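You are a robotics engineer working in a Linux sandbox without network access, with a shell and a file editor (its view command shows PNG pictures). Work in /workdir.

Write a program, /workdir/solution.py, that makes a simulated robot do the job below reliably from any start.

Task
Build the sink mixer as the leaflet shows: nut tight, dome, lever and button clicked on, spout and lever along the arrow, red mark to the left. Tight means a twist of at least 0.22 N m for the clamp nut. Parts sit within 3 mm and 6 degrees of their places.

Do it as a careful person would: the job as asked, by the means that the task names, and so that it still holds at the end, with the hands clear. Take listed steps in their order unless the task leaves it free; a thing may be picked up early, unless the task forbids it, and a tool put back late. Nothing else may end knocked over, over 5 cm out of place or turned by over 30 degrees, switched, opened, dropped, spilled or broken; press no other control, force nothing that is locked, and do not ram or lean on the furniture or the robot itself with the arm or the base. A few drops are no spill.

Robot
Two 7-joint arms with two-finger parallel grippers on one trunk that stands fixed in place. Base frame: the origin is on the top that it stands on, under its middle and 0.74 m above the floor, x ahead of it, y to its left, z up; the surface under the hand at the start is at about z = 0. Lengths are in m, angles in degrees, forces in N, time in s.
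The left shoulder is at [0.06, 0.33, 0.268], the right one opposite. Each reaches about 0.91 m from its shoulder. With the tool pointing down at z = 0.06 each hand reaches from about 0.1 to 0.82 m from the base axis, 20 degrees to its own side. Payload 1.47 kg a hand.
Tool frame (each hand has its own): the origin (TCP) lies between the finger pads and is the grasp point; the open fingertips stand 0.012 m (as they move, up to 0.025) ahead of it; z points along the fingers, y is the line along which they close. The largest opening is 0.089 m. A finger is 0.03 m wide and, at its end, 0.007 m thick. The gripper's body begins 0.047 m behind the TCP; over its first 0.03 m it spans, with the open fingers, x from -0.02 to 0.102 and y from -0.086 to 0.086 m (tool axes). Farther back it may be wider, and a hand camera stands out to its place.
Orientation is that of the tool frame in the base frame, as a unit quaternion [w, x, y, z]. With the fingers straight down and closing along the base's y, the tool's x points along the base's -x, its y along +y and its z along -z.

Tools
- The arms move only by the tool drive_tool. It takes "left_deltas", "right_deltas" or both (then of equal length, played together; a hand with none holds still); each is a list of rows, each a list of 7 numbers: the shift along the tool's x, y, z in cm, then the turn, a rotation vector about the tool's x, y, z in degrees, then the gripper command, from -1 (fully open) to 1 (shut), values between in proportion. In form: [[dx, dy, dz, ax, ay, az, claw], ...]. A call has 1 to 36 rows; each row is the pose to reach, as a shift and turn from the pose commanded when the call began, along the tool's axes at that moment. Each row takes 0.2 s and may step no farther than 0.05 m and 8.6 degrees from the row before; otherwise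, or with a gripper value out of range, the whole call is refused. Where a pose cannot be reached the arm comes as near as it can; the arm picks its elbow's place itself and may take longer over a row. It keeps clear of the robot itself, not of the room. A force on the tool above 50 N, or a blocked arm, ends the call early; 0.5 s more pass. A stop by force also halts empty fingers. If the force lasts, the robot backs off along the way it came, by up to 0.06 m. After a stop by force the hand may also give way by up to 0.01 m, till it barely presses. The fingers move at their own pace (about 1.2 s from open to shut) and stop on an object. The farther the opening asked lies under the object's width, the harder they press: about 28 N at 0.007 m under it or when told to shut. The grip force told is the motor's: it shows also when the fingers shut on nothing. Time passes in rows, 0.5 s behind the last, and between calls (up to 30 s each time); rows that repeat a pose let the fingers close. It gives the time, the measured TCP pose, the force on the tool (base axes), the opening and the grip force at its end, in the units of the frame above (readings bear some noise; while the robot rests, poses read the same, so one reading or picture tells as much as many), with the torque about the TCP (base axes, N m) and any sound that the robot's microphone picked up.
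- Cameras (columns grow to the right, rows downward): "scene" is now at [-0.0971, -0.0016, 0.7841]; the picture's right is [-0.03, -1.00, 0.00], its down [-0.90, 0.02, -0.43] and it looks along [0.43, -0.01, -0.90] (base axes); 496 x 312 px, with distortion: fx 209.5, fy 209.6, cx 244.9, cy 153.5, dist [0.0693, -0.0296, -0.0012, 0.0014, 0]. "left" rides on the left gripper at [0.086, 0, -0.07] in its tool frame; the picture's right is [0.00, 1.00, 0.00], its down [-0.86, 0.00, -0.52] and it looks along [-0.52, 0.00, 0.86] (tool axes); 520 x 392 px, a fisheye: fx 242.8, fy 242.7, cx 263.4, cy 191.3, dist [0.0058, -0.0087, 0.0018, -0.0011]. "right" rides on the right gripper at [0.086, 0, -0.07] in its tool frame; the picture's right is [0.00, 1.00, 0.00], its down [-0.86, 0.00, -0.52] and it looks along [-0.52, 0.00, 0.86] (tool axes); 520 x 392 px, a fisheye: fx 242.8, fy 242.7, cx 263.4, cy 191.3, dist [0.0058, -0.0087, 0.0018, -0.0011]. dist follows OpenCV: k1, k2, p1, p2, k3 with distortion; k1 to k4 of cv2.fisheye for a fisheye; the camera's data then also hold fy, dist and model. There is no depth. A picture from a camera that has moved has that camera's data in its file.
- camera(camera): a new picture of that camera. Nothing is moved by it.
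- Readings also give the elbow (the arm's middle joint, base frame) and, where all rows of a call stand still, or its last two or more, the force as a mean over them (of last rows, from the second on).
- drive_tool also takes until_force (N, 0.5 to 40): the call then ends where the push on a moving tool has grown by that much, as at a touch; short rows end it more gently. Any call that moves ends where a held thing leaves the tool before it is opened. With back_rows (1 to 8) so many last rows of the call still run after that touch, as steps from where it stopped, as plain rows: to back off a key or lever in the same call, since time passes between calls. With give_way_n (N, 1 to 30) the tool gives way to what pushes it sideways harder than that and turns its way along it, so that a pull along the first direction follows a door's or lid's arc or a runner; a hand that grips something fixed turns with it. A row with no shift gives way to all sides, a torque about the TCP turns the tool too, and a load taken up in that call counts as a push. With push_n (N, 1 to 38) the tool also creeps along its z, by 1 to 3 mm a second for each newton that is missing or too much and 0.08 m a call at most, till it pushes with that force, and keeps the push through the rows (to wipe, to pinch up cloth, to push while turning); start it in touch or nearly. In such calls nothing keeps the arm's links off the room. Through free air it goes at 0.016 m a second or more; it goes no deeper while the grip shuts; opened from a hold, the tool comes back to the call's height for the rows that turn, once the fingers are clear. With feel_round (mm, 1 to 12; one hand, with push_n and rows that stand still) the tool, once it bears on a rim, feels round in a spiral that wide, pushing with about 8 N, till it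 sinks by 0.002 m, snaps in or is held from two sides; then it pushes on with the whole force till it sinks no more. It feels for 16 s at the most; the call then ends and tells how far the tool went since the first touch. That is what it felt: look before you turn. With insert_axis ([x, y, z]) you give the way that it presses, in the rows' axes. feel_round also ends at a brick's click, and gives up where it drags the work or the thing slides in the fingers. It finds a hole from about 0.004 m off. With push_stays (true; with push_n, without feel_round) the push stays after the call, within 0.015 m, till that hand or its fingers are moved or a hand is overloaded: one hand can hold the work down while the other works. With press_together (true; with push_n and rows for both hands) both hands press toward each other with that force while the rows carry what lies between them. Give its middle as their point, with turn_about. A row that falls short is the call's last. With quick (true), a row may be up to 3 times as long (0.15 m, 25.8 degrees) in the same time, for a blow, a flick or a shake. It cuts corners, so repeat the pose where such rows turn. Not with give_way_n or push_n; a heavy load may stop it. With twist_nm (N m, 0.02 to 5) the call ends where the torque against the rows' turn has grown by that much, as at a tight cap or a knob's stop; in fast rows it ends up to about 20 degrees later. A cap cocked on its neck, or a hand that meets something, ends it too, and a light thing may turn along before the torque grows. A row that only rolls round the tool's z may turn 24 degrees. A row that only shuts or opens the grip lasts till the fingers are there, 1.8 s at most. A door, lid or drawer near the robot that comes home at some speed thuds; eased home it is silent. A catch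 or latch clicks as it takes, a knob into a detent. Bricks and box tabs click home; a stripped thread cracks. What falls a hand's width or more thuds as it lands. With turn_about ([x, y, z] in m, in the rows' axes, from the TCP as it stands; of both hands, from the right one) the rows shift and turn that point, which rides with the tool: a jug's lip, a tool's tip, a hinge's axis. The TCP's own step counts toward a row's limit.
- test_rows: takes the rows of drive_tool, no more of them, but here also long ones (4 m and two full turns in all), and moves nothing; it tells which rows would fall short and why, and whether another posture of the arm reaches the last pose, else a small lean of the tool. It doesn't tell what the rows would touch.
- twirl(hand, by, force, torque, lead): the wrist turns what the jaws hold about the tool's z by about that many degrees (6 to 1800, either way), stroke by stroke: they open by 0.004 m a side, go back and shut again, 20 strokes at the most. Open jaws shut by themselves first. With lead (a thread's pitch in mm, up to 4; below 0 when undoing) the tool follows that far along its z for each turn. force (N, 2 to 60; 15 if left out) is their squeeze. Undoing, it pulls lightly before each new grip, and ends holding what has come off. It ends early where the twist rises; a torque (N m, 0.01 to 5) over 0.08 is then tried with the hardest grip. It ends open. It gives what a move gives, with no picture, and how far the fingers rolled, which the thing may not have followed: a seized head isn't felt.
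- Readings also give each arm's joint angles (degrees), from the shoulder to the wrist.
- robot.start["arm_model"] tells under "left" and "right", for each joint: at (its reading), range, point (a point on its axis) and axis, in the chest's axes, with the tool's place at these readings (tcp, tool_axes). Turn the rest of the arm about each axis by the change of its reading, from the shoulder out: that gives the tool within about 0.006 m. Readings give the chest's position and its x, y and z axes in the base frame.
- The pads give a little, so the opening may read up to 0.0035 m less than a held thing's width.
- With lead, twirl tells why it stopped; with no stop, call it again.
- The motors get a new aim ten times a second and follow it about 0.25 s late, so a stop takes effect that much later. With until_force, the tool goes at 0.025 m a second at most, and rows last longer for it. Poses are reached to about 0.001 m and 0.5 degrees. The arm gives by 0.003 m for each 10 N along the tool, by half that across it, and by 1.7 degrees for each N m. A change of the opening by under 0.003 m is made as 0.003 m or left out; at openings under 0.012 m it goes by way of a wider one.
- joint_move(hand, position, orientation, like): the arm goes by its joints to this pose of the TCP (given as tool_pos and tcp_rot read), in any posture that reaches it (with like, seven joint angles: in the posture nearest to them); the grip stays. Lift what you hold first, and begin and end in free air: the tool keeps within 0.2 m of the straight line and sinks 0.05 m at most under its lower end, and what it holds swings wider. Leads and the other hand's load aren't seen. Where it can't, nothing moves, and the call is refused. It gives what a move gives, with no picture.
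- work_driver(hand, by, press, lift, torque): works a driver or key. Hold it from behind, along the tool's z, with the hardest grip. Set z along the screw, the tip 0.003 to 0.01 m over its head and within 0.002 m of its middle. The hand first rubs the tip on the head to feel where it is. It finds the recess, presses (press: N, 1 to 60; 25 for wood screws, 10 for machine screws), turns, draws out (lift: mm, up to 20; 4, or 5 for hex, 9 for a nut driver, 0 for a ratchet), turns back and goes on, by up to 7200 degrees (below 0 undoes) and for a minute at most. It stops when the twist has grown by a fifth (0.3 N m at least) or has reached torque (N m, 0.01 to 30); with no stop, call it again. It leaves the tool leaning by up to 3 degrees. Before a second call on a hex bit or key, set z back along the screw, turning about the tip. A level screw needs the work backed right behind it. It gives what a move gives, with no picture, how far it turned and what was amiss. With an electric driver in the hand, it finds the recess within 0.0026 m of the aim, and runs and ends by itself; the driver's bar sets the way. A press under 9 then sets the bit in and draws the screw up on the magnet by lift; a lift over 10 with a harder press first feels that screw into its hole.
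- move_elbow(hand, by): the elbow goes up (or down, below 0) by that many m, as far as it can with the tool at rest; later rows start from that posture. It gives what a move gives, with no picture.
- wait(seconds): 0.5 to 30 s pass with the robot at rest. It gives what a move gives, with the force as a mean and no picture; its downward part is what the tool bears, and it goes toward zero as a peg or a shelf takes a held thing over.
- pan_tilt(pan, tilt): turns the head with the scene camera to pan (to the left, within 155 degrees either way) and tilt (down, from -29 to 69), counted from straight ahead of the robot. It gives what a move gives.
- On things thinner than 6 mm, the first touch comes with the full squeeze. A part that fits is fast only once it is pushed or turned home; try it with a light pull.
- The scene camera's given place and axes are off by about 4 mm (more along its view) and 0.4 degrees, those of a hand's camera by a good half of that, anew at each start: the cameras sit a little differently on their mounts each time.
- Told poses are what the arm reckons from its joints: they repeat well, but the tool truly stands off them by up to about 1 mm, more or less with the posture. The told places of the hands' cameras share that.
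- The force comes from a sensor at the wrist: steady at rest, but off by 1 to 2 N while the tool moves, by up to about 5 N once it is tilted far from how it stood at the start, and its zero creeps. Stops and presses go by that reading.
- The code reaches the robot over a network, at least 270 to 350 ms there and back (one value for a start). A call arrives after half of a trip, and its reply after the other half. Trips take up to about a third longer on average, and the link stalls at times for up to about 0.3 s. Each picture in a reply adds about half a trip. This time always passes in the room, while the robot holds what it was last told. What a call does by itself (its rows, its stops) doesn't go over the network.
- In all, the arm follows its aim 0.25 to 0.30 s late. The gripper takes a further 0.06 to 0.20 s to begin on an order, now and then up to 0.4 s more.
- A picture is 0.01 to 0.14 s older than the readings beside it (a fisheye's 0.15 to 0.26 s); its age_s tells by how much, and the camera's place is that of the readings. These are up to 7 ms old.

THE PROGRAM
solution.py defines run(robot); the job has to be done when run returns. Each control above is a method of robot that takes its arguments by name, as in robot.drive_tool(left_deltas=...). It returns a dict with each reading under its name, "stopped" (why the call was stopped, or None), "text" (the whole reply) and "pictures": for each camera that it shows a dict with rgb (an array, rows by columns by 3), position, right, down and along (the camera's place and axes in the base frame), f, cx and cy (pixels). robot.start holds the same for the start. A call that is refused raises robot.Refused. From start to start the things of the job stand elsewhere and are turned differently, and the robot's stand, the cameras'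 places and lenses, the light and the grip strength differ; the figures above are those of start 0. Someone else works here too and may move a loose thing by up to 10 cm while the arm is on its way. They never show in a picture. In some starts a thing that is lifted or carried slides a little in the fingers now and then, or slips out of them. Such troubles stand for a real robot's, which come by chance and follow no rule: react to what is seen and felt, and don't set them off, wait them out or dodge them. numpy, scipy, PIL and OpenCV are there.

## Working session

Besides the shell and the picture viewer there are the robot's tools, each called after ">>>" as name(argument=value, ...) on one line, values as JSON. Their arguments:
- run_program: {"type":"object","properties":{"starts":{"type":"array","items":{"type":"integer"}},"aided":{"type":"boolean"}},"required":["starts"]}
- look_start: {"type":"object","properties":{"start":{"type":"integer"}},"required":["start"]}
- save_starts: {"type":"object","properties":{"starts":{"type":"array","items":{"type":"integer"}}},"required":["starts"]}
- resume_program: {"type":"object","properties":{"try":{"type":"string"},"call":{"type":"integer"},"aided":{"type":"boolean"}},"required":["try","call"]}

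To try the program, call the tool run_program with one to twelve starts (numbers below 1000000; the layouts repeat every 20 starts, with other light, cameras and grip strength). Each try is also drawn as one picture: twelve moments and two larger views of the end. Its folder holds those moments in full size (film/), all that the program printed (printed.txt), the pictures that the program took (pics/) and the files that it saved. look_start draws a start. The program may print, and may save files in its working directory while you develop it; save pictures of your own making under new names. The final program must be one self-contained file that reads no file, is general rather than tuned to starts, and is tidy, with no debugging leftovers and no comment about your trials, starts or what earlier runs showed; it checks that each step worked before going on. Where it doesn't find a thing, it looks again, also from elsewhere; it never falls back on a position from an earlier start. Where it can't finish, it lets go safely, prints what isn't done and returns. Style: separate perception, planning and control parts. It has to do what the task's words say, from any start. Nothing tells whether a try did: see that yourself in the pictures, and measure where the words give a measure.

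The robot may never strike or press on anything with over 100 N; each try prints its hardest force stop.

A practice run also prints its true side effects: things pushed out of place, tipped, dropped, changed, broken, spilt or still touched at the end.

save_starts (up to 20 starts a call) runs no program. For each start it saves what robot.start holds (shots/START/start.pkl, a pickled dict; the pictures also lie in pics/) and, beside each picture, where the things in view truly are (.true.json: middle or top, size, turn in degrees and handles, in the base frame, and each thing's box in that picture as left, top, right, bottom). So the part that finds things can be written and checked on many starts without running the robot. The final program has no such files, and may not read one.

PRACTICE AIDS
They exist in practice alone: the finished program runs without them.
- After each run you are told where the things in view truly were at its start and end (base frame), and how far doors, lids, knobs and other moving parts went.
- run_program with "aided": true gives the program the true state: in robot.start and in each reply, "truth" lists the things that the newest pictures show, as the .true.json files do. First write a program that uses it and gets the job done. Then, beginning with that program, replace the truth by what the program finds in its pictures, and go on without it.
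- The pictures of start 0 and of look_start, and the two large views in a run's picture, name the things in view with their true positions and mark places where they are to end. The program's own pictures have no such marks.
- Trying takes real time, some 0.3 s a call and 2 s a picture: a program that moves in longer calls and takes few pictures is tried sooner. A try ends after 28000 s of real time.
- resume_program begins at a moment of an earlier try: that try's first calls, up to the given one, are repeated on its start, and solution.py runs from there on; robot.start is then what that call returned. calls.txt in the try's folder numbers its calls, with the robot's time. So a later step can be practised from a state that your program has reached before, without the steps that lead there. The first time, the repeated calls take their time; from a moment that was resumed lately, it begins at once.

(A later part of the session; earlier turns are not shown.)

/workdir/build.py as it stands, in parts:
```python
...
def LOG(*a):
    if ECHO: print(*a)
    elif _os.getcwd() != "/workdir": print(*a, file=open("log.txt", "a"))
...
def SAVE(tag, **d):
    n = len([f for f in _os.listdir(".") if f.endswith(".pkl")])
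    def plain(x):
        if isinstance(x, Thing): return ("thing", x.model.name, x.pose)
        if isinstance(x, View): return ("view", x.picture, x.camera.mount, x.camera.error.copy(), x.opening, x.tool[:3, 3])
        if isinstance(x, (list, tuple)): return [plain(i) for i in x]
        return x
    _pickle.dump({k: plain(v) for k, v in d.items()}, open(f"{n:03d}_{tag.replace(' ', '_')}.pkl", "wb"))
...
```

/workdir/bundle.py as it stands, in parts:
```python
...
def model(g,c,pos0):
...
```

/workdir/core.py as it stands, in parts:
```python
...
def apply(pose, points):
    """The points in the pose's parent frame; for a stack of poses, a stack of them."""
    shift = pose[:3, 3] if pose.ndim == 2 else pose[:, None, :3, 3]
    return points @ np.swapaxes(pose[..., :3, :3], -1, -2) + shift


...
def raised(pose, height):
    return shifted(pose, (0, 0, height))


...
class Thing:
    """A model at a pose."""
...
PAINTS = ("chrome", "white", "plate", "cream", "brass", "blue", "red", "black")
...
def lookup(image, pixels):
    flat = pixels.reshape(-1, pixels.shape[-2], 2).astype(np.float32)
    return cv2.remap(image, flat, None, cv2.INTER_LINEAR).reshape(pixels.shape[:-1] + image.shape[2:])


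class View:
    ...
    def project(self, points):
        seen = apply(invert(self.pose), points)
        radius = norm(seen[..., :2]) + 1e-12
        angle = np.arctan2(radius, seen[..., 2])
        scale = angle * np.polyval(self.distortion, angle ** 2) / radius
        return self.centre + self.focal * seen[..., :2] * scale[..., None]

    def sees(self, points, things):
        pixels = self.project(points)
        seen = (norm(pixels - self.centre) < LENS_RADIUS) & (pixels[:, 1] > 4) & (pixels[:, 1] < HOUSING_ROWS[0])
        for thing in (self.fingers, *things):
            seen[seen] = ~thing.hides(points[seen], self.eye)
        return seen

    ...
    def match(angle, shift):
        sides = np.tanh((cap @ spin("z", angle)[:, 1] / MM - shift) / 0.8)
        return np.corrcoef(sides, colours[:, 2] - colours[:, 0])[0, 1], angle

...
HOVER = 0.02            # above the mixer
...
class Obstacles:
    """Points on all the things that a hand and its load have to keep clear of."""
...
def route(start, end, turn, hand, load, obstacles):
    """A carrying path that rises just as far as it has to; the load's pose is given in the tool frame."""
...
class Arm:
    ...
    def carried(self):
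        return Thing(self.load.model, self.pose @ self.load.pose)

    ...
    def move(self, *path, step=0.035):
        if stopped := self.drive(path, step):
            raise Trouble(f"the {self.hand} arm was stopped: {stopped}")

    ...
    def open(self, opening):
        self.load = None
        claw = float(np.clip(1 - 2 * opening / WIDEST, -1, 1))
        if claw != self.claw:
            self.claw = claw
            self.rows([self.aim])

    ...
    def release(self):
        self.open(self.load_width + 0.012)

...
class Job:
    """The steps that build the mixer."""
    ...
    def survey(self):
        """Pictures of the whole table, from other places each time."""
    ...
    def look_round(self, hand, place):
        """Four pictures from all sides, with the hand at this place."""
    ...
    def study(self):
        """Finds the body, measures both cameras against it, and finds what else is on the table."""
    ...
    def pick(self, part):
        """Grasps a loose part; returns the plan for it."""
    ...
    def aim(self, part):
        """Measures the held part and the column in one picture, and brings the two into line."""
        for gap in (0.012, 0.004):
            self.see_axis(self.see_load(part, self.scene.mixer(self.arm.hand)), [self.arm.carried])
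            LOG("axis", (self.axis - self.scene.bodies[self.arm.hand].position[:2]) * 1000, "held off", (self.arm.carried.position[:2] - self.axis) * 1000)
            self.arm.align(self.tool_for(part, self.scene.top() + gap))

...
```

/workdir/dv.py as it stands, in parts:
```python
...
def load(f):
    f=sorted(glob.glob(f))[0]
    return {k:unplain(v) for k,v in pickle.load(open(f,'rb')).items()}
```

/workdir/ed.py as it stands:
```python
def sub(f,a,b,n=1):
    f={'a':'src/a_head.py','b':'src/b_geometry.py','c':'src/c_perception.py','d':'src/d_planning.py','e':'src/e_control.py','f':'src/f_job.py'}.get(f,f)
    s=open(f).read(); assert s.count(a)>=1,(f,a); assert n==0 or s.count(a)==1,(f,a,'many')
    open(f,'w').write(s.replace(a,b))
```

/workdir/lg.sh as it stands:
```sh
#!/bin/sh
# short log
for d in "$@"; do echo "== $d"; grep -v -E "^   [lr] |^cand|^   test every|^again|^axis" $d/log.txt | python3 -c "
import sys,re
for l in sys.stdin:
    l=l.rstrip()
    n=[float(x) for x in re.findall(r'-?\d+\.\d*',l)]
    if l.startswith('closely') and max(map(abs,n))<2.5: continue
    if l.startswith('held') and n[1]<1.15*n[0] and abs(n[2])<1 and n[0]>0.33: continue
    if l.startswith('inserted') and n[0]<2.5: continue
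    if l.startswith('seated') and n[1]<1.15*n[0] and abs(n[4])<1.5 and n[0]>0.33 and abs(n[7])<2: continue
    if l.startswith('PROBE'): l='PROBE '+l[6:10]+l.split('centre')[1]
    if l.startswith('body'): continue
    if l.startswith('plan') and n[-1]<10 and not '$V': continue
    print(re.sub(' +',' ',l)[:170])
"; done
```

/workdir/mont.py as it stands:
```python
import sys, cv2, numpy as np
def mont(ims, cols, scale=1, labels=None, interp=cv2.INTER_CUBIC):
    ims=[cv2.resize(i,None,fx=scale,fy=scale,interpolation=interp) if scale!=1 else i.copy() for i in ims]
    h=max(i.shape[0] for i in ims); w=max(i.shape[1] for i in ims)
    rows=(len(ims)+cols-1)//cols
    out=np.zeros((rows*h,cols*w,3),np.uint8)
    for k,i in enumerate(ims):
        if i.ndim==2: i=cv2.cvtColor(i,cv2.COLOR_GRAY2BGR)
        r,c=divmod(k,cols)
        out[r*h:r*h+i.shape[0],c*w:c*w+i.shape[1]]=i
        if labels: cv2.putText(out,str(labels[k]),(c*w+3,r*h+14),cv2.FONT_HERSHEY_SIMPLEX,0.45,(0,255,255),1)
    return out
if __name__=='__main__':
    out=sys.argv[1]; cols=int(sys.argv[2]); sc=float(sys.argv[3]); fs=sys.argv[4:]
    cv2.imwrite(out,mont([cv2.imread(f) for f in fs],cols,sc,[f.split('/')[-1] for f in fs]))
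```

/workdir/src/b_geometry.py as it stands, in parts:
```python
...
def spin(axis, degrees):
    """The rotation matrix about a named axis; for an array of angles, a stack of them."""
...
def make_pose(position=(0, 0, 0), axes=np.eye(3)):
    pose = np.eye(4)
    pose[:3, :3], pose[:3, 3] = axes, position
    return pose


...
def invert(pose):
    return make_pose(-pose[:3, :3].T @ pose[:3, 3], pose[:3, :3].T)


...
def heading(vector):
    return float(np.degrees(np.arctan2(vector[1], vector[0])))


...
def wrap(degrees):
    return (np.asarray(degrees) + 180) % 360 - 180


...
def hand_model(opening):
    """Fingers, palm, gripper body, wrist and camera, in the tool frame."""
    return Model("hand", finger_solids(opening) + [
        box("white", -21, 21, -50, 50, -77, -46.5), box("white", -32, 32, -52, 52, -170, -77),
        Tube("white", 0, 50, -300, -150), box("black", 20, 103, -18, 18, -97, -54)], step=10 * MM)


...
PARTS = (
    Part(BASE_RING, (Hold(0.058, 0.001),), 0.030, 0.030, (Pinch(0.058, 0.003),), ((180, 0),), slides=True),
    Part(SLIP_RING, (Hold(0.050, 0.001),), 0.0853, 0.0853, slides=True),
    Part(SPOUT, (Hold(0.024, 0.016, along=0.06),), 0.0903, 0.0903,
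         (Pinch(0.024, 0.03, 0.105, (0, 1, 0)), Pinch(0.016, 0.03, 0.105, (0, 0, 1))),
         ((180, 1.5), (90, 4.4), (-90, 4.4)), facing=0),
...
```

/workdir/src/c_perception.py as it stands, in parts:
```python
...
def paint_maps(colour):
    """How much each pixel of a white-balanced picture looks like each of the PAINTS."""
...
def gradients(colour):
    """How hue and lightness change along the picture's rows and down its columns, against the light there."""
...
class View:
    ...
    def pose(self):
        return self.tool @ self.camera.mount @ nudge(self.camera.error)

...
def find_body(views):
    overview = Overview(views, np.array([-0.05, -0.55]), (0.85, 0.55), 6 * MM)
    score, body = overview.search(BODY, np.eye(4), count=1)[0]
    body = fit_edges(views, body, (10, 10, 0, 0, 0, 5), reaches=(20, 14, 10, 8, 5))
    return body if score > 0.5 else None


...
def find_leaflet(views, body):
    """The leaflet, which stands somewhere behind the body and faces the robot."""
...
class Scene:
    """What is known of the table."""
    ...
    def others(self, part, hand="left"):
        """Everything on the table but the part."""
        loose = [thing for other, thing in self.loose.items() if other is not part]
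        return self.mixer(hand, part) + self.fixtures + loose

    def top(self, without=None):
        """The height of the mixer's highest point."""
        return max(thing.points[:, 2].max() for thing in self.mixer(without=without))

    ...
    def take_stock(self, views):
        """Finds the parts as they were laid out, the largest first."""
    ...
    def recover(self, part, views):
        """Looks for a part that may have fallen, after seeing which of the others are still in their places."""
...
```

>>> run_program(starts=[200,203,204,208,210,211,212,214,215,216,217,218], aided=true)

```text
start 200: the program ran to its end; ended at 1044 s after 442 calls; force stops 0; side effects: none; picture: runs/047_start200/film.png
truly, at the start (base frame, m): base ring middle [0.189, 0.269, 0.005], turned 114.0 degrees; slip ring middle [0.324, 0.41, 0.021], turned -75.0 degrees; swivel spout middle [0.495, 0.35, 0.021], turned -177.0 degrees; slip ring middle [0.347, 0.323, 0.021], turned -75.0 degrees; tap cartridge middle [0.241, -0.167, 0.033], turned -170.0 degrees; clamp nut middle [0.318, -0.307, 0.011], turned -8.0 degrees; dome cover middle [0.119, -0.143, 0.008], turned -8.0 degrees; tap lever middle [0.379, -0.15, 0.014], turned -106.0 degrees; index button middle [0.314, -0.24, 0.008], turned 18.0 degrees; mixer leaflet middle [0.662, 0.045, 0.133], turned -91.0 degrees; ring rest middle [0.335, 0.367, 0.012], turned -75.0 degrees
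truly, at the end (base frame, m): base ring middle [0.36, 0.05, 0.035], turned 117.0 degrees; slip ring middle [0.36, 0.05, 0.135], turned -75.0 degrees; swivel spout middle [0.287, 0.05, 0.109], turned -90.0 degrees; tap cartridge middle [0.359, 0.05, 0.149], turned -90.0 degrees; clamp nut middle [0.36, 0.05, 0.15], turned -4.0 degrees; dome cover middle [0.36, 0.05, 0.159], turned -8.0 degrees; tap lever middle [0.319, 0.05, 0.183], turned -90.0 degrees; index button middle [0.36, 0.05, 0.197], turned -88.0 degrees; ring rest middle [0.335, 0.367, 0.012], turned -75.0 degrees
Trying again, as the dome is no longer where it was seen.
Trying again, as the dome is no longer where it was seen.
Trying again, as the dome does not show in the hand.
The mixer is built.

start 203: the program ran to its end; ended at 906 s after 376 calls; force stops 0; side effects: none; picture: runs/047_start203/film.png
truly, at the start (base frame, m): base ring middle [0.159, 0.249, 0.005], turned -26.0 degrees; slip ring middle [0.32, 0.301, 0.021], turned -84.0 degrees; swivel spout middle [0.416, 0.165, 0.021], turned -180.0 degrees; slip ring middle [0.33, 0.211, 0.021], turned -84.0 degrees; tap cartridge middle [0.112, -0.07, 0.033], turned -9.0 degrees; clamp nut middle [0.188, -0.357, 0.011], turned -125.0 degrees; dome cover middle [0.327, 0.103, 0.008], turned -161.0 degrees; tap lever middle [0.335, -0.354, 0.014], turned -11.0 degrees; index button middle [0.32, -0.222, 0.008], turned 60.0 degrees; mixer leaflet middle [0.611, -0.04, 0.133], turned -88.0 degrees; ring rest middle [0.325, 0.256, 0.012], turned -84.0 degrees
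truly, at the end (base frame, m): base ring middle [0.31, -0.05, 0.035], turned -8.0 degrees; slip ring middle [0.31, -0.05, 0.135], turned -84.0 degrees; swivel spout middle [0.237, -0.049, 0.109], turned -91.0 degrees; slip ring middle [0.31, -0.05, 0.088], turned -89.0 degrees; tap cartridge middle [0.309, -0.05, 0.149], turned -86.0 degrees; clamp nut middle [0.31, -0.05, 0.15], turned -123.0 degrees; dome cover middle [0.31, -0.05, 0.159], turned -160.0 degrees; tap lever middle [0.269, -0.051, 0.183], turned -88.0 degrees; index button middle [0.31, -0.05, 0.197], turned -91.0 degrees; ring rest middle [0.325, 0.256, 0.012], turned -84.0 degrees
The mixer is built.

start 204: the program did not end by itself; ended at 91 s after 45 calls; force stops 0; side effects: none; picture: runs/047_start204/film.png
truly, at the start (base frame, m): base ring middle [0.112, 0.02, 0.005], turned 7.0 degrees; slip ring middle [0.265, 0.354, 0.021], turned -91.0 degrees; swivel spout middle [0.463, 0.212, 0.021], turned -10.0 degrees; slip ring middle [0.264, 0.264, 0.021], turned -91.0 degrees; tap cartridge middle [0.474, -0.086, 0.033], turned 118.0 degrees; clamp nut middle [0.196, -0.389, 0.011], turned -4.0 degrees; dome cover middle [0.174, -0.202, 0.008], turned -94.0 degrees; tap lever middle [0.367, -0.283, 0.014], turned 31.0 degrees; index button middle [0.239, -0.225, 0.008], turned 98.0 degrees; mixer leaflet middle [0.641, -0.021, 0.133], turned -91.0 degrees; ring rest middle [0.264, 0.309, 0.012], turned -91.0 degrees
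truly, at the end (base frame, m): base ring middle [0.112, 0.02, 0.005], turned 7.0 degrees; slip ring middle [0.265, 0.354, 0.021], turned -91.0 degrees; swivel spout middle [0.463, 0.212, 0.021], turned -10.0 degrees; slip ring middle [0.264, 0.264, 0.021], turned -91.0 degrees; tap cartridge middle [0.474, -0.086, 0.033], turned 118.0 degrees; clamp nut middle [0.196, -0.389, 0.011], turned -4.0 degrees; dome cover middle [0.174, -0.202, 0.008], turned -94.0 degrees; tap lever middle [0.367, -0.283, 0.014], turned 31.0 degrees; index button middle [0.239, -0.225, 0.008], turned 98.0 degrees; mixer leaflet middle [0.641, -0.021, 0.133], turned -91.0 degrees; ring rest middle [0.264, 0.309, 0.012], turned -91.0 degrees

start 208: the program ran to its end; ended at 829 s after 344 calls; force stops 0; side effects: none; picture: runs/047_start208/film.png
truly, at the start (base frame, m): base ring middle [0.157, -0.053, 0.005], turned 92.0 degrees; slip ring middle [0.283, 0.255, 0.021], turned -77.0 degrees; swivel spout middle [0.473, 0.3, 0.021], turned -72.0 degrees; slip ring middle [0.304, 0.168, 0.021], turned -77.0 degrees; tap cartridge middle [0.174, -0.163, 0.033], turned -35.0 degrees; clamp nut middle [0.238, -0.426, 0.011], turned 53.0 degrees; dome cover middle [0.214, -0.258, 0.008], turned 167.0 degrees; tap lever middle [0.39, -0.228, 0.014], turned -89.0 degrees; index button middle [0.246, -0.332, 0.008], turned 133.0 degrees; mixer leaflet middle [0.609, -0.05, 0.133], turned -90.0 degrees; ring rest middle [0.293, 0.211, 0.012], turned -77.0 degrees
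truly, at the end (base frame, m): base ring middle [0.31, -0.05, 0.035], turned 96.0 degrees; slip ring middle [0.31, -0.05, 0.135], turned -77.0 degrees; swivel spout middle [0.237, -0.05, 0.109], turned -90.0 degrees; slip ring middle [0.31, -0.05, 0.088], turned -77.0 degrees; tap cartridge middle [0.309, -0.05, 0.149], turned -87.0 degrees; clamp nut middle [0.31, -0.05, 0.15], turned 55.0 degrees; dome cover middle [0.31, -0.05, 0.159], turned 168.0 degrees; tap lever middle [0.268, -0.051, 0.183], turned -89.0 degrees; index button middle [0.31, -0.05, 0.197], turned -88.0 degrees; ring rest middle [0.293, 0.211, 0.012], turned -77.0 degrees
The mixer is built.

start 210: the program ran to its end; ended at 836 s after 343 calls; force stops 0; side effects: none; picture: runs/047_start210/film.png
truly, at the start (base frame, m): base ring middle [0.467, 0.136, 0.005], turned 50.0 degrees; slip ring middle [0.331, 0.341, 0.021], turned -106.0 degrees; swivel spout middle [0.461, 0.32, 0.021], turned 2.0 degrees; slip ring middle [0.306, 0.255, 0.021], turned -106.0 degrees; tap cartridge middle [0.487, -0.091, 0.033], turned -29.0 degrees; clamp nut middle [0.279, -0.259, 0.011], turned 87.0 degrees; dome cover middle [0.194, 0.097, 0.008], turned 51.0 degrees; tap lever middle [0.396, -0.218, 0.014], turned -139.0 degrees; index button middle [0.218, -0.286, 0.008], turned 141.0 degrees; ring rest middle [0.318, 0.298, 0.012], turned -106.0 degrees; mixer leaflet middle [0.648, -0.013, 0.133], turned -89.0 degrees
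truly, at the end (base frame, m): base ring middle [0.36, 0.0, 0.035], turned 49.0 degrees; slip ring middle [0.36, 0.0, 0.135], turned -151.0 degrees; swivel spout middle [0.287, 0.0, 0.109], turned -90.0 degrees; slip ring middle [0.36, 0.0, 0.088], turned -61.0 degrees; tap cartridge middle [0.359, 0.0, 0.149], turned -88.0 degrees; clamp nut middle [0.36, 0.0, 0.15], turned 91.0 degrees; dome cover middle [0.36, 0.0, 0.159], turned 51.0 degrees; tap lever middle [0.318, -0.001, 0.183], turned -88.0 degrees; index button middle [0.36, 0.0, 0.197], turned -91.0 degrees; ring rest middle [0.318, 0.298, 0.012], turned -106.0 degrees
The mixer is built.

start 211: the program ran to its end; ended at 935 s after 384 calls; force stops 0; side effects: none; picture: runs/047_start211/film.png
truly, at the start (base frame, m): base ring middle [0.235, 0.186, 0.005], turned -28.0 degrees; slip ring middle [0.337, 0.357, 0.021], turned -90.0 degrees; swivel spout middle [0.457, 0.291, 0.021], turned 11.0 degrees; slip ring middle [0.336, 0.267, 0.021], turned -90.0 degrees; tap cartridge middle [0.221, -0.147, 0.033], turned -15.0 degrees; clamp nut middle [0.172, -0.264, 0.011], turned 2.0 degrees; dome cover middle [0.467, -0.112, 0.008], turned 31.0 degrees; tap lever middle [0.385, -0.231, 0.014], turned -171.0 degrees; index button middle [0.365, -0.343, 0.008], turned 140.0 degrees; mixer leaflet middle [0.644, 0.06, 0.133], turned -95.0 degrees; ring rest middle [0.336, 0.312, 0.012], turned -90.0 degrees
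truly, at the end (base frame, m): base ring middle [0.36, 0.0, 0.035], turned -35.0 degrees; slip ring middle [0.36, 0.0, 0.135], turned -91.0 degrees; swivel spout middle [0.287, 0.0, 0.109], turned -90.0 degrees; slip ring middle [0.36, 0.0, 0.088], turned -90.0 degrees; tap cartridge middle [0.359, 0.0, 0.149], turned -89.0 degrees; clamp nut middle [0.36, 0.0, 0.15], turned 48.0 degrees; dome cover middle [0.36, 0.0, 0.159], turned 31.0 degrees; tap lever middle [0.319, -0.002, 0.183], turned -88.0 degrees; index button middle [0.36, 0.0, 0.197], turned -91.0 degrees; ring rest middle [0.336, 0.312, 0.012], turned -90.0 degrees
Trying again, as the cartridge is no longer where it was seen.
The mixer is built.

start 212: the program ran to its end; ended at 911 s after 369 calls; force stops 0; side effects: none; picture: runs/047_start212/film.png
truly, at the start (base frame, m): base ring middle [0.205, -0.037, 0.005], turned 20.0 degrees; slip ring middle [0.41, 0.292, 0.021], turned -122.0 degrees; swivel spout middle [0.552, 0.261, 0.021], turned 158.0 degrees; slip ring middle [0.362, 0.215, 0.021], turned -122.0 degrees; tap cartridge middle [0.221, 0.086, 0.033], turned 64.0 degrees; clamp nut middle [0.285, -0.367, 0.011], turned -73.0 degrees; dome cover middle [0.496, -0.047, 0.008], turned -74.0 degrees; tap lever middle [0.421, -0.293, 0.014], turned -180.0 degrees; index button middle [0.256, -0.21, 0.008], turned 3.0 degrees; ring rest middle [0.386, 0.254, 0.012], turned -122.0 degrees; mixer leaflet middle [0.651, -0.104, 0.133], turned -90.0 degrees
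truly, at the end (base frame, m): base ring middle [0.36, -0.05, 0.035], turned 21.0 degrees; slip ring middle [0.36, -0.05, 0.135], turned -133.0 degrees; swivel spout middle [0.287, -0.05, 0.109], turned -90.0 degrees; slip ring middle [0.36, -0.05, 0.088], turned -167.0 degrees; tap cartridge middle [0.359, -0.05, 0.149], turned -90.0 degrees; dome cover middle [0.36, -0.05, 0.159], turned -73.0 degrees; tap lever middle [0.319, -0.05, 0.183], turned -90.0 degrees; index button middle [0.36, -0.05, 0.197], turned -88.0 degrees; ring rest middle [0.386, 0.254, 0.012], turned -122.0 degrees
Trying again, as the button is turned.
The mixer is built.

start 214: the program ran to its end; ended at 425 s after 176 calls; force stops 0; side effects: none; picture: runs/047_start214/film.png
truly, at the start (base frame, m): base ring middle [0.447, 0.395, 0.005], turned 163.0 degrees; slip ring middle [0.2, 0.304, 0.021], turned -52.0 degrees; swivel spout middle [0.473, 0.179, 0.021], turned 5.0 degrees; slip ring middle [0.255, 0.233, 0.021], turned -52.0 degrees; tap cartridge middle [0.157, -0.2, 0.033], turned -91.0 degrees; clamp nut middle [0.353, -0.218, 0.011], turned -162.0 degrees; dome cover middle [0.245, -0.151, 0.008], turned -1.0 degrees; tap lever middle [0.483, -0.19, 0.014], turned 168.0 degrees; index button middle [0.48, -0.336, 0.008], turned -102.0 degrees; mixer leaflet middle [0.656, 0.02, 0.133], turned -91.0 degrees; ring rest middle [0.227, 0.268, 0.012], turned -52.0 degrees
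truly, at the end (base frame, m): base ring middle [0.36, 0.0, 0.035], turned 120.0 degrees; slip ring middle [0.2, 0.304, 0.021], turned -52.0 degrees; swivel spout middle [0.473, 0.179, 0.021], turned 5.0 degrees; slip ring middle [0.255, 0.233, 0.021], turned -52.0 degrees; tap cartridge middle [0.157, -0.2, 0.033], turned -91.0 degrees; clamp nut middle [0.353, -0.218, 0.011], turned -162.0 degrees; dome cover middle [0.245, -0.151, 0.008], turned -1.0 degrees; tap lever middle [0.483, -0.19, 0.014], turned 168.0 degrees; index button middle [0.48, -0.336, 0.008], turned -102.0 degrees; mixer leaflet middle [0.656, 0.02, 0.133], turned -91.0 degrees; ring rest middle [0.227, 0.268, 0.012], turned -52.0 degrees
Trying again, as the base ring does not sit right.
Trying again, as the base ring is no longer where it was seen.
Trying again, as the base ring was not found.
Trying again, as the base ring was not found.
Trying again, as the base ring was not found.
Stopped: the base ring could not be built in.
Not done: base ring, slip ring, spout, slip ring, cartridge, nut, dome, lever, button.

start 215: the program ran to its end; ended at 839 s after 341 calls; force stops 0; side effects: none; picture: runs/047_start215/film.png
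truly, at the start (base frame, m): base ring middle [0.196, -0.014, 0.005], turned 39.0 degrees; slip ring middle [0.27, 0.233, 0.021], turned -123.0 degrees; swivel spout middle [0.476, 0.27, 0.021], turned 0.0 degrees; slip ring middle [0.221, 0.157, 0.021], turned -123.0 degrees; tap cartridge middle [0.479, -0.016, 0.033], turned -31.0 degrees; clamp nut middle [0.289, -0.199, 0.011], turned -33.0 degrees; dome cover middle [0.163, -0.135, 0.008], turned 74.0 degrees; tap lever middle [0.405, -0.23, 0.014], turned -46.0 degrees; index button middle [0.265, -0.277, 0.008], turned 64.0 degrees; ring rest middle [0.246, 0.195, 0.012], turned -123.0 degrees; mixer leaflet middle [0.641, -0.029, 0.133], turned -86.0 degrees
truly, at the end (base frame, m): base ring middle [0.36, 0.0, 0.035], turned 40.0 degrees; slip ring middle [0.36, 0.0, 0.088], turned -169.0 degrees; swivel spout middle [0.287, 0.0, 0.109], turned -90.0 degrees; slip ring middle [0.36, 0.0, 0.135], turned -123.0 degrees; tap cartridge middle [0.359, 0.0, 0.149], turned -90.0 degrees; clamp nut middle [0.36, 0.0, 0.15], turned -30.0 degrees; dome cover middle [0.36, 0.0, 0.159], turned 74.0 degrees; tap lever middle [0.319, 0.0, 0.183], turned -89.0 degrees; index button middle [0.36, 0.0, 0.197], turned -91.0 degrees; ring rest middle [0.246, 0.195, 0.012], turned -123.0 degrees
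The mixer is built.

start 216: the program ran to its end; ended at 850 s after 338 calls; force stops 0; side effects: none; picture: runs/047_start216/film.png
truly, at the start (base frame, m): base ring middle [0.181, -0.058, 0.005], turned -55.0 degrees; slip ring middle [0.279, 0.214, 0.021], turned -76.0 degrees; swivel spout middle [0.456, 0.199, 0.021], turned -9.0 degrees; slip ring middle [0.3, 0.127, 0.021], turned -76.0 degrees; tap cartridge middle [0.309, -0.21, 0.033], turned 162.0 degrees; clamp nut middle [0.283, -0.422, 0.011], turned 8.0 degrees; dome cover middle [0.322, -0.332, 0.008], turned -37.0 degrees; tap lever middle [0.531, -0.29, 0.014], turned 120.0 degrees; index button middle [0.468, -0.414, 0.008], turned -124.0 degrees; mixer leaflet middle [0.623, 0.003, 0.133], turned -92.0 degrees; ring rest middle [0.29, 0.171, 0.012], turned -76.0 degrees
truly, at the end (base frame, m): base ring middle [0.36, -0.05, 0.035], turned -60.0 degrees; slip ring middle [0.36, -0.05, 0.088], turned -121.0 degrees; swivel spout middle [0.287, -0.05, 0.109], turned -90.0 degrees; slip ring middle [0.36, -0.05, 0.135], turned -31.0 degrees; tap cartridge middle [0.359, -0.05, 0.149], turned -90.0 degrees; clamp nut middle [0.36, -0.05, 0.15], turned 9.0 degrees; dome cover middle [0.36, -0.05, 0.159], turned -36.0 degrees; tap lever middle [0.319, -0.05, 0.183], turned -89.0 degrees; index button middle [0.36, -0.05, 0.197], turned -92.0 degrees
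The mixer is built.

start 217: the program ran to its end; ended at 847 s after 358 calls; force stops 0; side effects: none; picture: runs/047_start217/film.png
truly, at the start (base frame, m): base ring middle [0.139, 0.158, 0.005], turned 69.0 degrees; slip ring middle [0.285, 0.402, 0.021], turned -84.0 degrees; swivel spout middle [0.497, 0.462, 0.021], turned 38.0 degrees; slip ring middle [0.294, 0.313, 0.021], turned -84.0 degrees; tap cartridge middle [0.148, -0.052, 0.033], turned 76.0 degrees; clamp nut middle [0.245, -0.112, 0.011], turned 76.0 degrees; dome cover middle [0.455, -0.226, 0.008], turned 168.0 degrees; tap lever middle [0.416, -0.115, 0.014], turned -155.0 degrees; index button middle [0.319, -0.174, 0.008], turned -111.0 degrees; ring rest middle [0.29, 0.357, 0.012], turned -84.0 degrees; mixer leaflet middle [0.596, 0.068, 0.133], turned -90.0 degrees
truly, at the end (base frame, m): base ring middle [0.36, 0.1, 0.035], turned 67.0 degrees; slip ring middle [0.36, 0.1, 0.135], turned -84.0 degrees; swivel spout middle [0.287, 0.099, 0.109], turned -90.0 degrees; slip ring middle [0.36, 0.1, 0.088], turned -84.0 degrees; tap cartridge middle [0.359, 0.1, 0.149], turned -90.0 degrees; clamp nut middle [0.36, 0.1, 0.15], turned 77.0 degrees; dome cover middle [0.36, 0.1, 0.159], turned 168.0 degrees; tap lever middle [0.319, 0.1, 0.183], turned -90.0 degrees; index button middle [0.36, 0.1, 0.197], turned -90.0 degrees; ring rest middle [0.29, 0.357, 0.012], turned -84.0 degrees
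The mixer is built.

start 218: the program ran to its end; ended at 912 s after 348 calls; force stops 0; side effects: none; picture: runs/047_start218/film.png
truly, at the start (base frame, m): base ring middle [0.483, 0.092, 0.005], turned 78.0 degrees; slip ring middle [0.235, 0.28, 0.021], turned -79.0 degrees; swivel spout middle [0.562, 0.266, 0.021], turned -120.0 degrees; slip ring middle [0.252, 0.191, 0.021], turned -79.0 degrees; tap cartridge middle [0.421, -0.143, 0.033], turned -25.0 degrees; clamp nut middle [0.276, -0.335, 0.011], turned -140.0 degrees; dome cover middle [0.482, -0.059, 0.008], turned -174.0 degrees; tap lever middle [0.266, -0.181, 0.014], turned -70.0 degrees; index button middle [0.357, -0.387, 0.008], turned 95.0 degrees; mixer leaflet middle [0.636, -0.068, 0.133], turned -91.0 degrees; ring rest middle [0.243, 0.236, 0.012], turned -79.0 degrees
truly, at the end (base frame, m): base ring middle [0.36, 0.0, 0.035], turned 47.0 degrees; slip ring middle [0.36, 0.0, 0.135], turned -79.0 degrees; swivel spout middle [0.287, 0.0, 0.109], turned -90.0 degrees; slip ring middle [0.36, 0.0, 0.088], turned -79.0 degrees; tap cartridge middle [0.359, 0.0, 0.149], turned -90.0 degrees; dome cover middle [0.36, 0.0, 0.159], turned -173.0 degrees; tap lever middle [0.319, -0.001, 0.183], turned -89.0 degrees; ring rest middle [0.243, 0.236, 0.012], turned -79.0 degrees
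The mixer is built.
```

```bash
cd /workdir; sed -i "s/^    if l.startswith('body'): continue/    if l.startswith(('body','button ')): continue\n    if l.startswith('inserted lever') or l.startswith('spout heading') and abs(n[0])<1.5: continue/" lg.sh; ./lg.sh runs/047_start200 runs/047_start204 runs/047_start21[124] | cut -c1-150; ls runs/047_start204; tail -3 runs/047_start204/log.txt | cut -c1-200; tail -3 runs/047_start204/calls.txt | cut -c1-200; cat runs/047_start204/printed.txt
```

```text
== runs/047_start200
TROUBLE the dome is no longer where it was seen
moved []
TROUBLE the dome is no longer where it was seen
moved []
held dome [0.21 0.18] [ 0.32 0.18 0.03 -0. 0.02 0. ] [-0.61 -0.07 7.07 0. 12.06 0. ]
TROUBLE the dome does not show in the hand
closely button [ 0.87 -0.34 0. 0. 0. 2.65]
inserted button short 3.5 M [ 0.03 -0.06 0.01]
== runs/047_start204
== runs/047_start211
closely cartridge [ 0.19 -0.45 0. 0. 0. 28.35]
TROUBLE the cartridge is no longer where it was seen
moved []
plan cartridge right yaw 4 lean -15 turn -4 cost 10.0
closely cartridge [ 0.25 0.15 0. 0. 0. 74.1 ]
plan cartridge right yaw -177 lean 15 turn -78 cost 12.3
plan nut right yaw -150 lean 25 turn 45 cost 10.9
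closely button [-0.43 0.04 0. 0. 0. -2.89]
== runs/047_start212
held lever [0.52 0.71] [ 0.14 0.01 -0.09 0. 0.06 1.37] [ 1.07 0.05 -0.64 0.02 2.91 1.19]
inserted button short 3.5 M [ 0.06 -0.02 -0.02]
seated button [0.6 0.58] [-0.1 0.01 0.3 0.01 -0.09 -2.85] [ 1.62 -0.25 0.15 -0.37 -5.74 -0.42]
TROUBLE the button is turned
inserted button short 3.8 M [ 0.06 -0.01 0.01]
== runs/047_start214
seated base ring [0.41 0.56] [ 0.16 0.1 0.62 -0.06 0.11 0. ] [-0.16 1.46 8.89 30.99 -9.39 1.08]
TROUBLE the base ring does not sit right
plan base ring right yaw -103 lean 47 turn 0 cost 11.0
TROUBLE the base ring is no longer where it was seen
moved []
TROUBLE the base ring was not found
moved []
TROUBLE the base ring was not found
moved []
TROUBLE the base ring was not found
000_study.pkl
calls.txt
film
film.png
log.txt
pics
printed.txt
solution.py
body left [360.3   -0.94   0.  ] 179.93275628056824 [ 1.9  -2.39  1.5   0.   -0.02 -0.07]
cand spout 0.93 0.56 [475.97 283.89   0.  ] -100.0
cand spout 0.78 0.38 [441.52  91.45   0.  ] 80.1
43 86.9 s camera
44 90.6 s drive_tool
45 91.0 s camera
```

```bash
cd /workdir; dmesg 2>/dev/null | tail -5; cat /sys/fs/cgroup/memory.events /sys/fs/cgroup/memory.peak /sys/fs/cgroup/memory.max 2>/dev/null; free -m; cat > t5.py <<'E'
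from dv import *
import resource,time,core
m=lambda: resource.getrusage(resource.RUSAGE_SELF).ru_maxrss//1024
print('import',m())
d=load('runs/047_start204/000*'); print('views',m())
s=Scene(); s.bodies={'right':d['bodies'][0],'left':d['bodies'][1]}; s.fixtures+=[d['leaflet']]
t=time.time(); find_body(d['views'][:8]); print('body',m(),time.time()-t)
t=time.time(); find_leaflet(d['views'],d['bodies'][0]); print('leaflet',m(),time.time()-t)
t=time.time(); s.take_stock(d['views']); print('stock',m(),time.time()-t,len(s.loose))
t=time.time(); s.recover(PARTS[2],d['views']); print('recover',m(),time.time()-t,len(s.loose))
E
python3 t5.py
```

```text
               total        used        free      shared  buff/cache   available
Mem:            3984         352        3398          13         461        3632
Swap:              0           0           0
import 79
views 314
body 431 1.069370985031128
leaflet 431 1.5946524143218994
stock 431 28.433424949645996 9
recover 504 126.18349695205688 9
```

```bash
cd /workdir; ls -l --time-style=full-iso runs/047_start204 | cut -c24-; for d in runs/047*; do echo $d $(stat -c %y $d/000_study.pkl $d/film.png | cut -c12-19); done; du -sh runs; df -h /workdir | tail -1; H=70 S=3 python3 t_show.py 'runs/047_start214/*check*'; cat t_show.py
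```

```text
t 9819956 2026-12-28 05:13:24.624680877 +0000 000_study.pkl
t     867 1970-01-01 00:00:00.000000000 +0000 calls.txt
t    4096 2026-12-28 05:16:02.392673792 +0000 film
t 1456218 1970-01-01 00:00:00.000000000 +0000 film.png
t    2805 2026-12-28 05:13:48.776679793 +0000 log.txt
t    4096 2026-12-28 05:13:22.717722943 +0000 pics
t       0 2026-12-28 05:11:47.667954931 +0000 printed.txt
t   85984 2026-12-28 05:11:47.380068539 +0000 solution.py
runs/047_start200 05:13:49 00:00:00
runs/047_start203 05:13:33 00:00:00
runs/047_start204 05:13:24 00:00:00
runs/047_start208 05:14:15 00:00:00
runs/047_start210 05:13:27 00:00:00
runs/047_start211 05:13:52 00:00:00
runs/047_start212 05:13:50 00:00:00
runs/047_start214 05:13:52 00:00:00
runs/047_start215 05:13:29 00:00:00
runs/047_start216 05:14:22 00:00:00
runs/047_start217 05:14:17 00:00:00
runs/047_start218 05:14:08 00:00:00
2.3G	runs
/dev/vda        252G  3.7G   78G   5% /
"t_show.py run_dir pattern... : overlays of saved fits"
import sys
from dv import *
ims=[];lab=[]
half=int(os.environ.get('H',110)); sc=int(os.environ.get('S',3))
for pat in sys.argv[1:]:
  for f in sorted(glob.glob(pat)):
    d=load(f); t=d.get('thing') or d.get('expected') or d.get('before'); vs=d.get('views') or [d['view']]
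    o=d.get('others',[]) if 'look' not in f else []
    c=t.position+t.pose[:3,2]*0.01
    for v in vs if len(vs)<3 else nearest_views(vs,t,o,2):
      ims.append(overlay(v,[t],c,half,sc,others=o)); lab.append(f.split('/')[-2][:3]+'/'+f.split('/')[-1][:-4])
      if os.environ.get('RAW'): ims.append(canvas(v,c,half,sc)[0]); lab.append('')
cv2.imwrite('v/show.png',mont(ims,int(os.environ.get('C',2)),1,lab))
```

```bash
cd /workdir; ls runs/047_start200 | grep dome; ls runs/047_start211 | grep cartr; H=70 S=2 C=4 RAW=1 python3 t_show.py 'runs/047_start214/*check*' 'runs/047_start200/03[3-9]*look_dome*' 'runs/047_start200/04[0-3]*held_dome*'; grep -E "^(cand dome|again dome|plan dome|TROUBLE)" runs/047_start200/log.txt | cut -c1-100; grep -E "^(cand cart|again cart|plan cart|TROUBLE)" runs/047_start211/log.txt | cut -c1-100
```

```text
032_look_dome.pkl
033_look_dome.pkl
034_search_dome.pkl
035_look_dome.pkl
036_look_dome.pkl
037_search_dome.pkl
038_look_dome.pkl
039_look_dome.pkl
040_held_dome.pkl
041_look_dome.pkl
042_look_dome.pkl
043_held_dome.pkl
044_held_dome.pkl
045_check_dome.pkl
046_check_dome.pkl
021_look_cartridge.pkl
022_look_cartridge.pkl
023_look_cartridge.pkl
024_search_cartridge.pkl
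025_look_cartridge.pkl
026_look_cartridge.pkl
027_look_cartridge.pkl
028_held_cartridge.pkl
029_held_cartridge.pkl
030_check_cartridge.pkl
cand dome 0.73 0.44 [ 120.1 -142.6    0. ] 0.0
plan dome right yaw -120 lean 25 turn 0 cost 6.7
again dome 0.41
cand dome 0.68 0.4 [ 119.22 -142.15    0.  ] 0.0
again dome 0.29
cand dome 0.46 0.3 [ 119.44 -142.75    0.  ] 0.0
TROUBLE the dome is no longer where it was seen
cand dome 0.73 0.46 [ 119.93 -143.07    0.  ] 0.0
cand dome 0.64 0.31 [ 121.41 -144.59   17.  ] 0.0
plan dome right yaw -90 lean 25 turn 0 cost 7.2
again dome 0.4
cand dome 0.79 0.39 [ 118.37 -142.46    0.  ] 0.0
again dome 0.28
cand dome 0.79 0.26 [ 119.27 -141.11    0.  ] 0.0
cand dome 0.41 0.23 [  79.97 -253.23    0.  ] 0.0
TROUBLE the dome is no longer where it was seen
cand dome 0.71 0.49 [ 120.54 -142.95    0.  ] 0.0
cand dome 0.6 0.34 [ 121.42 -143.26   17.  ] 0.0
cand dome 0.53 0.24 [ 416.71 -161.41   32.  ] 0.0
plan dome right yaw -150 lean 25 turn 0 cost 7.7
again dome 0.4
cand dome 0.63 0.4 [ 119.56 -142.7     0.  ] 0.0
again dome 0.31
cand dome 0.45 0.31 [ 119.91 -142.93    0.  ] 0.0
TROUBLE the dome does not show in the hand
plan dome right yaw -120 lean 0 turn 0 cost 2.8
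again dome 0.35
cand dome 0.87 0.34 [ 360.32 -319.32    0.  ] 0.0
again dome 0.37
cand dome 0.61 0.36 [ 359.99 -318.96    0.  ] 0.0
cand cartridge 0.45 0.69 [ 221.83 -145.54    0.  ] -131.6
plan cartridge right yaw -12 lean 0 turn -48 cost 7.0
again cartridge 0.73
cand cartridge 0.66 0.72 [ 221.34 -145.33    0.  ] -100.7
plan cartridge right yaw 167 lean 0 turn -77 cost 8.3
again cartridge 0.75
cand cartridge 0.58 0.76 [ 222.02 -145.96    0.  ] -104.3
again cartridge 0.07
TROUBLE the cartridge is no longer where it was seen
cand cartridge 0.5 0.67 [ 176.83 -181.81    0.  ] -176.3
cand cartridge 0.41 0.2 [ 209.95 -181.9    17.17] -89.4
cand cartridge 0.39 0.23 [ 209.63 -191.48   32.17] -106.2
cand cartridge 0.39 0.25 [ 220.31 -199.19   47.17] -112.1
plan cartridge right yaw 4 lean -15 turn -4 cost 10.0
again cartridge 0.74
cand cartridge 0.63 0.74 [ 176.54 -181.98    0.  ] -99.5
plan cartridge right yaw -177 lean 15 turn -78 cost 12.3
again cartridge 0.73
cand cartridge 0.59 0.72 [ 177.35 -181.93    0.  ] -106.1
again cartridge 0.71
cand cartridge 0.58 0.72 [ 177.2  -181.67    0.  ] -105.0
```

View /workdir/v/show.png

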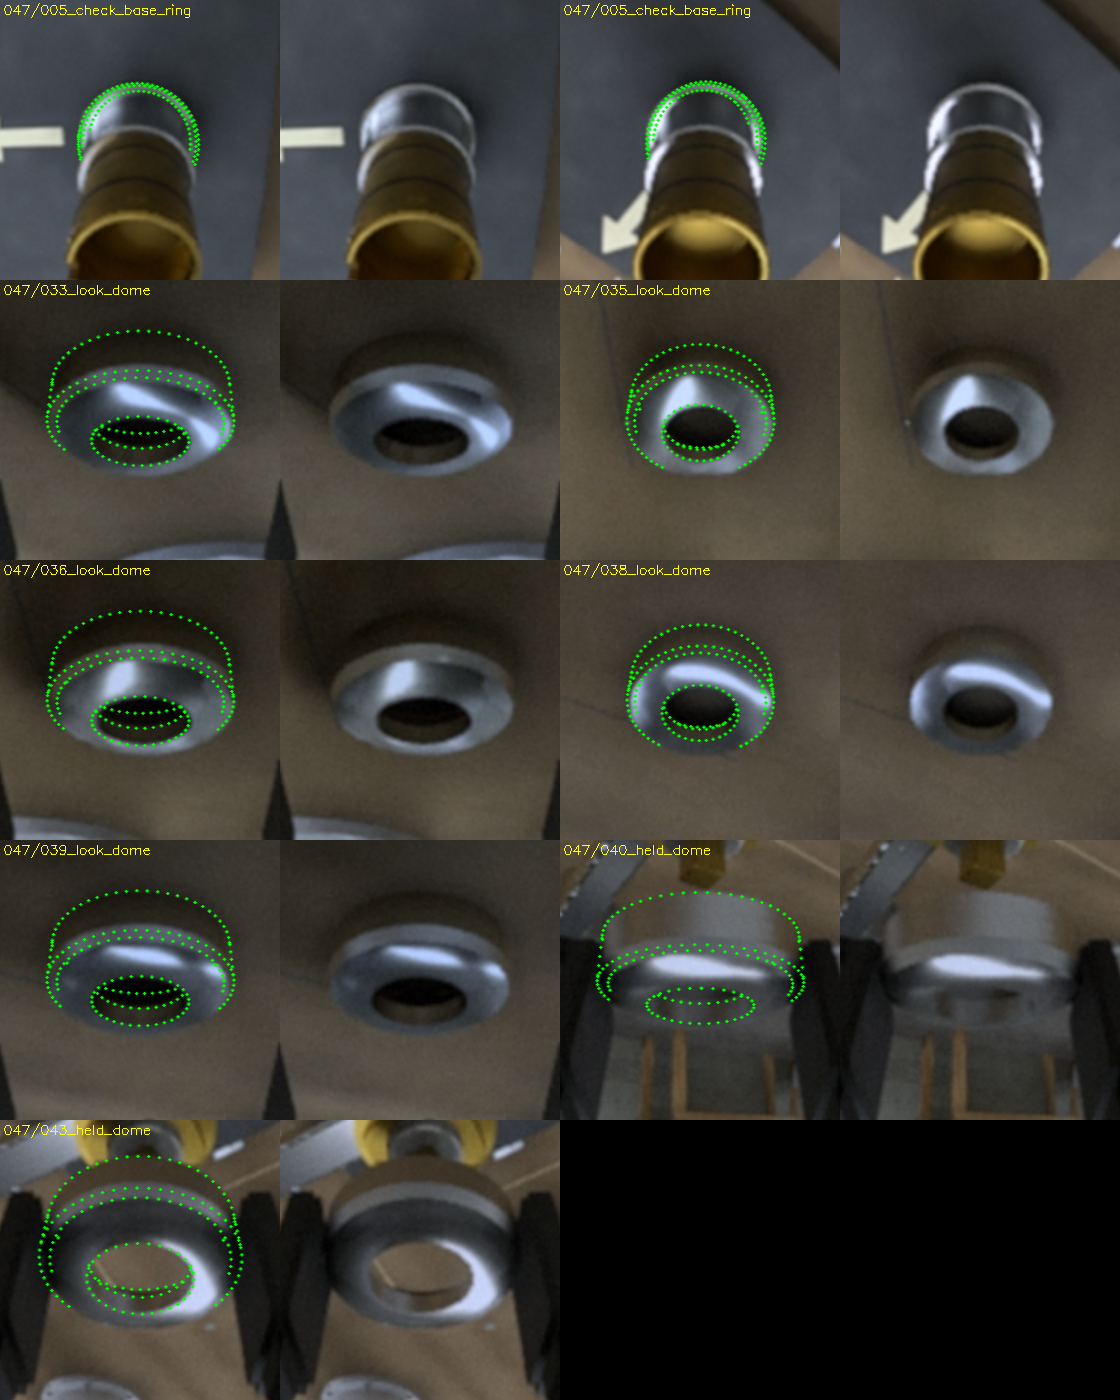

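```bash
cd /workdir; cat > t6.py <<'E'
import re,glob,sys,numpy as np,collections
S=collections.defaultdict(list)
for f in sorted(glob.glob('runs/04[567]*/log.txt')):
    for l in open(f):
        m=re.match(r'(again|held|seated) ([a-z ]+?) \[?([\d. ]+)',l)
        if m: S[m[1],m[2]].append(max(map(float,m[3].split())))
for k in sorted(S): v=np.sort(S[k]); print(k,v[:6],np.median(v),len(v))
E
python3 t6.py; cat > t4.py <<'E'
from dv import *
import core,sys,collections
R=collections.defaultdict(list)
def share(views,thing,others):
    points,_,paints=thing.model.skin; points=apply(thing.pose,points); idx=np.array([PAINTS.index(p) for p in paints]); o=[]
    for v in views:
        s=v.sees(points,(thing,*others)); o.append(lookup(v.paints,v.project(points))[np.arange(len(idx)),idx][s])
    return np.concatenate(o).mean()
for r in sorted(glob.glob('runs/04[67]*')):
    fs=sorted(glob.glob(r+'/*_check_*')); prev=None;k=-1;last=None
    for f in fs:
        d=load(f); name=d['expected'].model.name
        if name!=last:
            k+=1; part=PARTS[k]
            if prev:
                body=prev['others'][0]; others=prev['others']+[prev['expected']]
                exp=Thing(part.model,raised(body.pose,part.seat))
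                R[k].append((share(prev['views'],exp,others),share(d['views'],d['expected'],d['others'])))
            else: R[k].append((0,share(d['views'],d['expected'],d['others'])))
        prev=d;last=name
for k,v in R.items():
    v=np.array(v); print(PARTS[k].model.name,'absent',v[:,0].min().round(2),v[:,0].max().round(2),'present',v[:,1].min().round(2),v[:,1].max().round(2))
E
python3 t4.py
```

```text
('again', 'base ring') [0.26 0.57 0.59 0.59 0.6  0.6 ] 0.64 37
('again', 'button') [0.03 0.46 0.54 0.55 0.59 0.6 ] 0.72 51
('again', 'cartridge') [0.07 0.54 0.58 0.58 0.65 0.66] 0.72 47
('again', 'dome') [0.28 0.29 0.31 0.34 0.35 0.37] 0.435 44
('again', 'lever') [0.48 0.49 0.5  0.5  0.51 0.52] 0.58 40
('again', 'nut') [0.07 0.63 0.67 0.67 0.68 0.69] 0.74 40
('again', 'slip ring') [0.6  0.62 0.62 0.63 0.64 0.64] 0.7 74
('again', 'spout') [0.48 0.5  0.51 0.51 0.51 0.51] 0.59 37
('held', 'base ring') [0.44 0.45 0.54 0.55 0.55 0.55] 0.635 36
('held', 'button') [0.51 0.52 0.53 0.53 0.54 0.54] 0.63 50
('held', 'cartridge') [0.55 0.55 0.55 0.55 0.57 0.57] 0.61 36
('held', 'dome') [0.21 0.35 0.36 0.42 0.43 0.43] 0.47 37
('held', 'lever') [0.45 0.46 0.51 0.51 0.52 0.52] 0.645 48
('held', 'nut') [0.66 0.67 0.67 0.68 0.68 0.68] 0.735 34
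('held', 'slip ring') [0.51 0.53 0.55 0.55 0.56 0.56] 0.64 68
('held', 'spout') [0.42 0.43 0.44 0.44 0.45 0.45] 0.505 38
('seated', 'base ring') [0.46 0.47 0.47 0.49 0.49 0.5 ] 0.52 18
('seated', 'button') [0.57 0.57 0.58 0.58 0.58 0.58] 0.61 35
('seated', 'cartridge') [0.59 0.59 0.59 0.6  0.61 0.62] 0.62 17
('seated', 'dome') [0.43 0.45 0.45 0.46 0.47 0.47] 0.505 34
('seated', 'lever') [0.46 0.49 0.49 0.5  0.5  0.51] 0.545 34
('seated', 'nut') [0.68 0.7  0.7  0.73 0.74 0.75] 0.79 34
('seated', 'slip ring') [0.54 0.61 0.61 0.61 0.61 0.61] 0.66 34
('seated', 'spout') [0.4  0.44 0.45 0.49 0.49 0.51] 0.52 17
base ring absent 0.0 0.0 present 0.49 0.81
slip ring absent 0.05 0.34 present 0.24 0.89
spout absent 0.2 0.4 present 0.45 0.63
slip ring absent 0.03 0.4 present 0.34 0.77
cartridge absent 0.01 0.04 present 0.51 0.83
nut absent 0.03 0.09 present 0.72 0.81
dome absent 0.07 0.15 present 0.71 0.86
lever absent 0.38 0.57 present 0.57 0.79
button absent 0.03 0.33 present 0.66 0.9
```

```bash
cd /workdir; cat > e1.py <<'E'
from ed import sub
sub('c','''    return thing if support > 0.3 else None


def find_rest''','''    return thing if support > 0.2 else None


def find_rest''')
sub('c','if max(supports) > 0.22:','if max(supports) > 0.15:')
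sub('c','''        self.colour = rgb / (170 * white / white.mean())
        self.paints, self.gradients = paint_maps(self.colour), gradients(self.colour)
''','''        self.colour = rgb / (170 * white / white.mean())
        self.paints = (255 * paint_maps(self.colour)).astype(np.uint8)
        self.gradients = gradients(self.colour)
''')
sub('c','''        shown = lookup(view.paints, view.project(points))
''','''        shown = lookup(view.paints, view.project(points)) / 255
''')
sub('c','''            self.levels[index] = np.moveaxis(paints, -1, 0) / total
''','''            self.levels[index] = np.ascontiguousarray(np.moveaxis(paints, -1, 0) / total, np.uint8)
''')
sub('c','''            total += np.float32(weight) * self.level''','''            total += np.float32(weight / 255) * self.level''')
E
python3 e1.py; python3 build.py; sed -i '/recover/d' t5.py; python3 t5.py; cat x.sh; cat > x3.py <<'E'
def run(robot):
    job = Job(robot); job.study(); scene = job.scene
    rng = np.random.default_rng(int(abs(robot.start["pictures"]["scene"]["position"][0]) * 1e6))
    for part in PARTS:
        try:
            job.failed = []
            transfer = job.pick(part); arm = job.arm
            place = scene.bodies[transfer.hand].position + (0, 0, 0.145 + HOVER + rng.uniform(0, 0.04))
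            upright = spin("z", heading(arm.carried.pose[:, 0]) + transfer.turn)
            end = make_pose(place, upright) @ invert(arm.load.pose)
            turn = transfer.turn + float(wrap(heading(end[:, 1]) - heading(arm.aim[:, 1]) - transfer.turn))
            path = route(arm.aim, end, turn, hand_model(arm.load_width), arm.load, Obstacles(scene.others(part)))
            k = int(rng.uniform(0.45, 1) * len(path))
            if rng.random() < 0.3: path = [raised(p, 0.05) for p in path]; k = int(rng.uniform(0.1, 0.6) * len(path)) + 1
            arm.move(*path[:k]); lost = arm.carried
            arm.release(); robot.wait(seconds=3)
            LOG("DROP", part.model.name, lost.position * 1000)
            body = scene.bodies["left"]
            views = job.survey() + job.look_round("right", body.position + (0, 0, scene.top() + 0.09))
            SAVE("drop " + part.model.name, views=views, lost=lost, others=scene.others(part))
        except Trouble as t:
            LOG("TROUBLE", t); job.arm.open(0.08)
E
./x.sh x3.py
```

```text
import 79
views 242
body 359 0.7320981025695801
leaflet 359 1.8696131706237793
stock 359 20.466686010360718 9
#!/bin/sh
# x.sh file.py : installs core + an experiment as solution.py
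python3 build.py && cat core.py "$1" > solution.py
```

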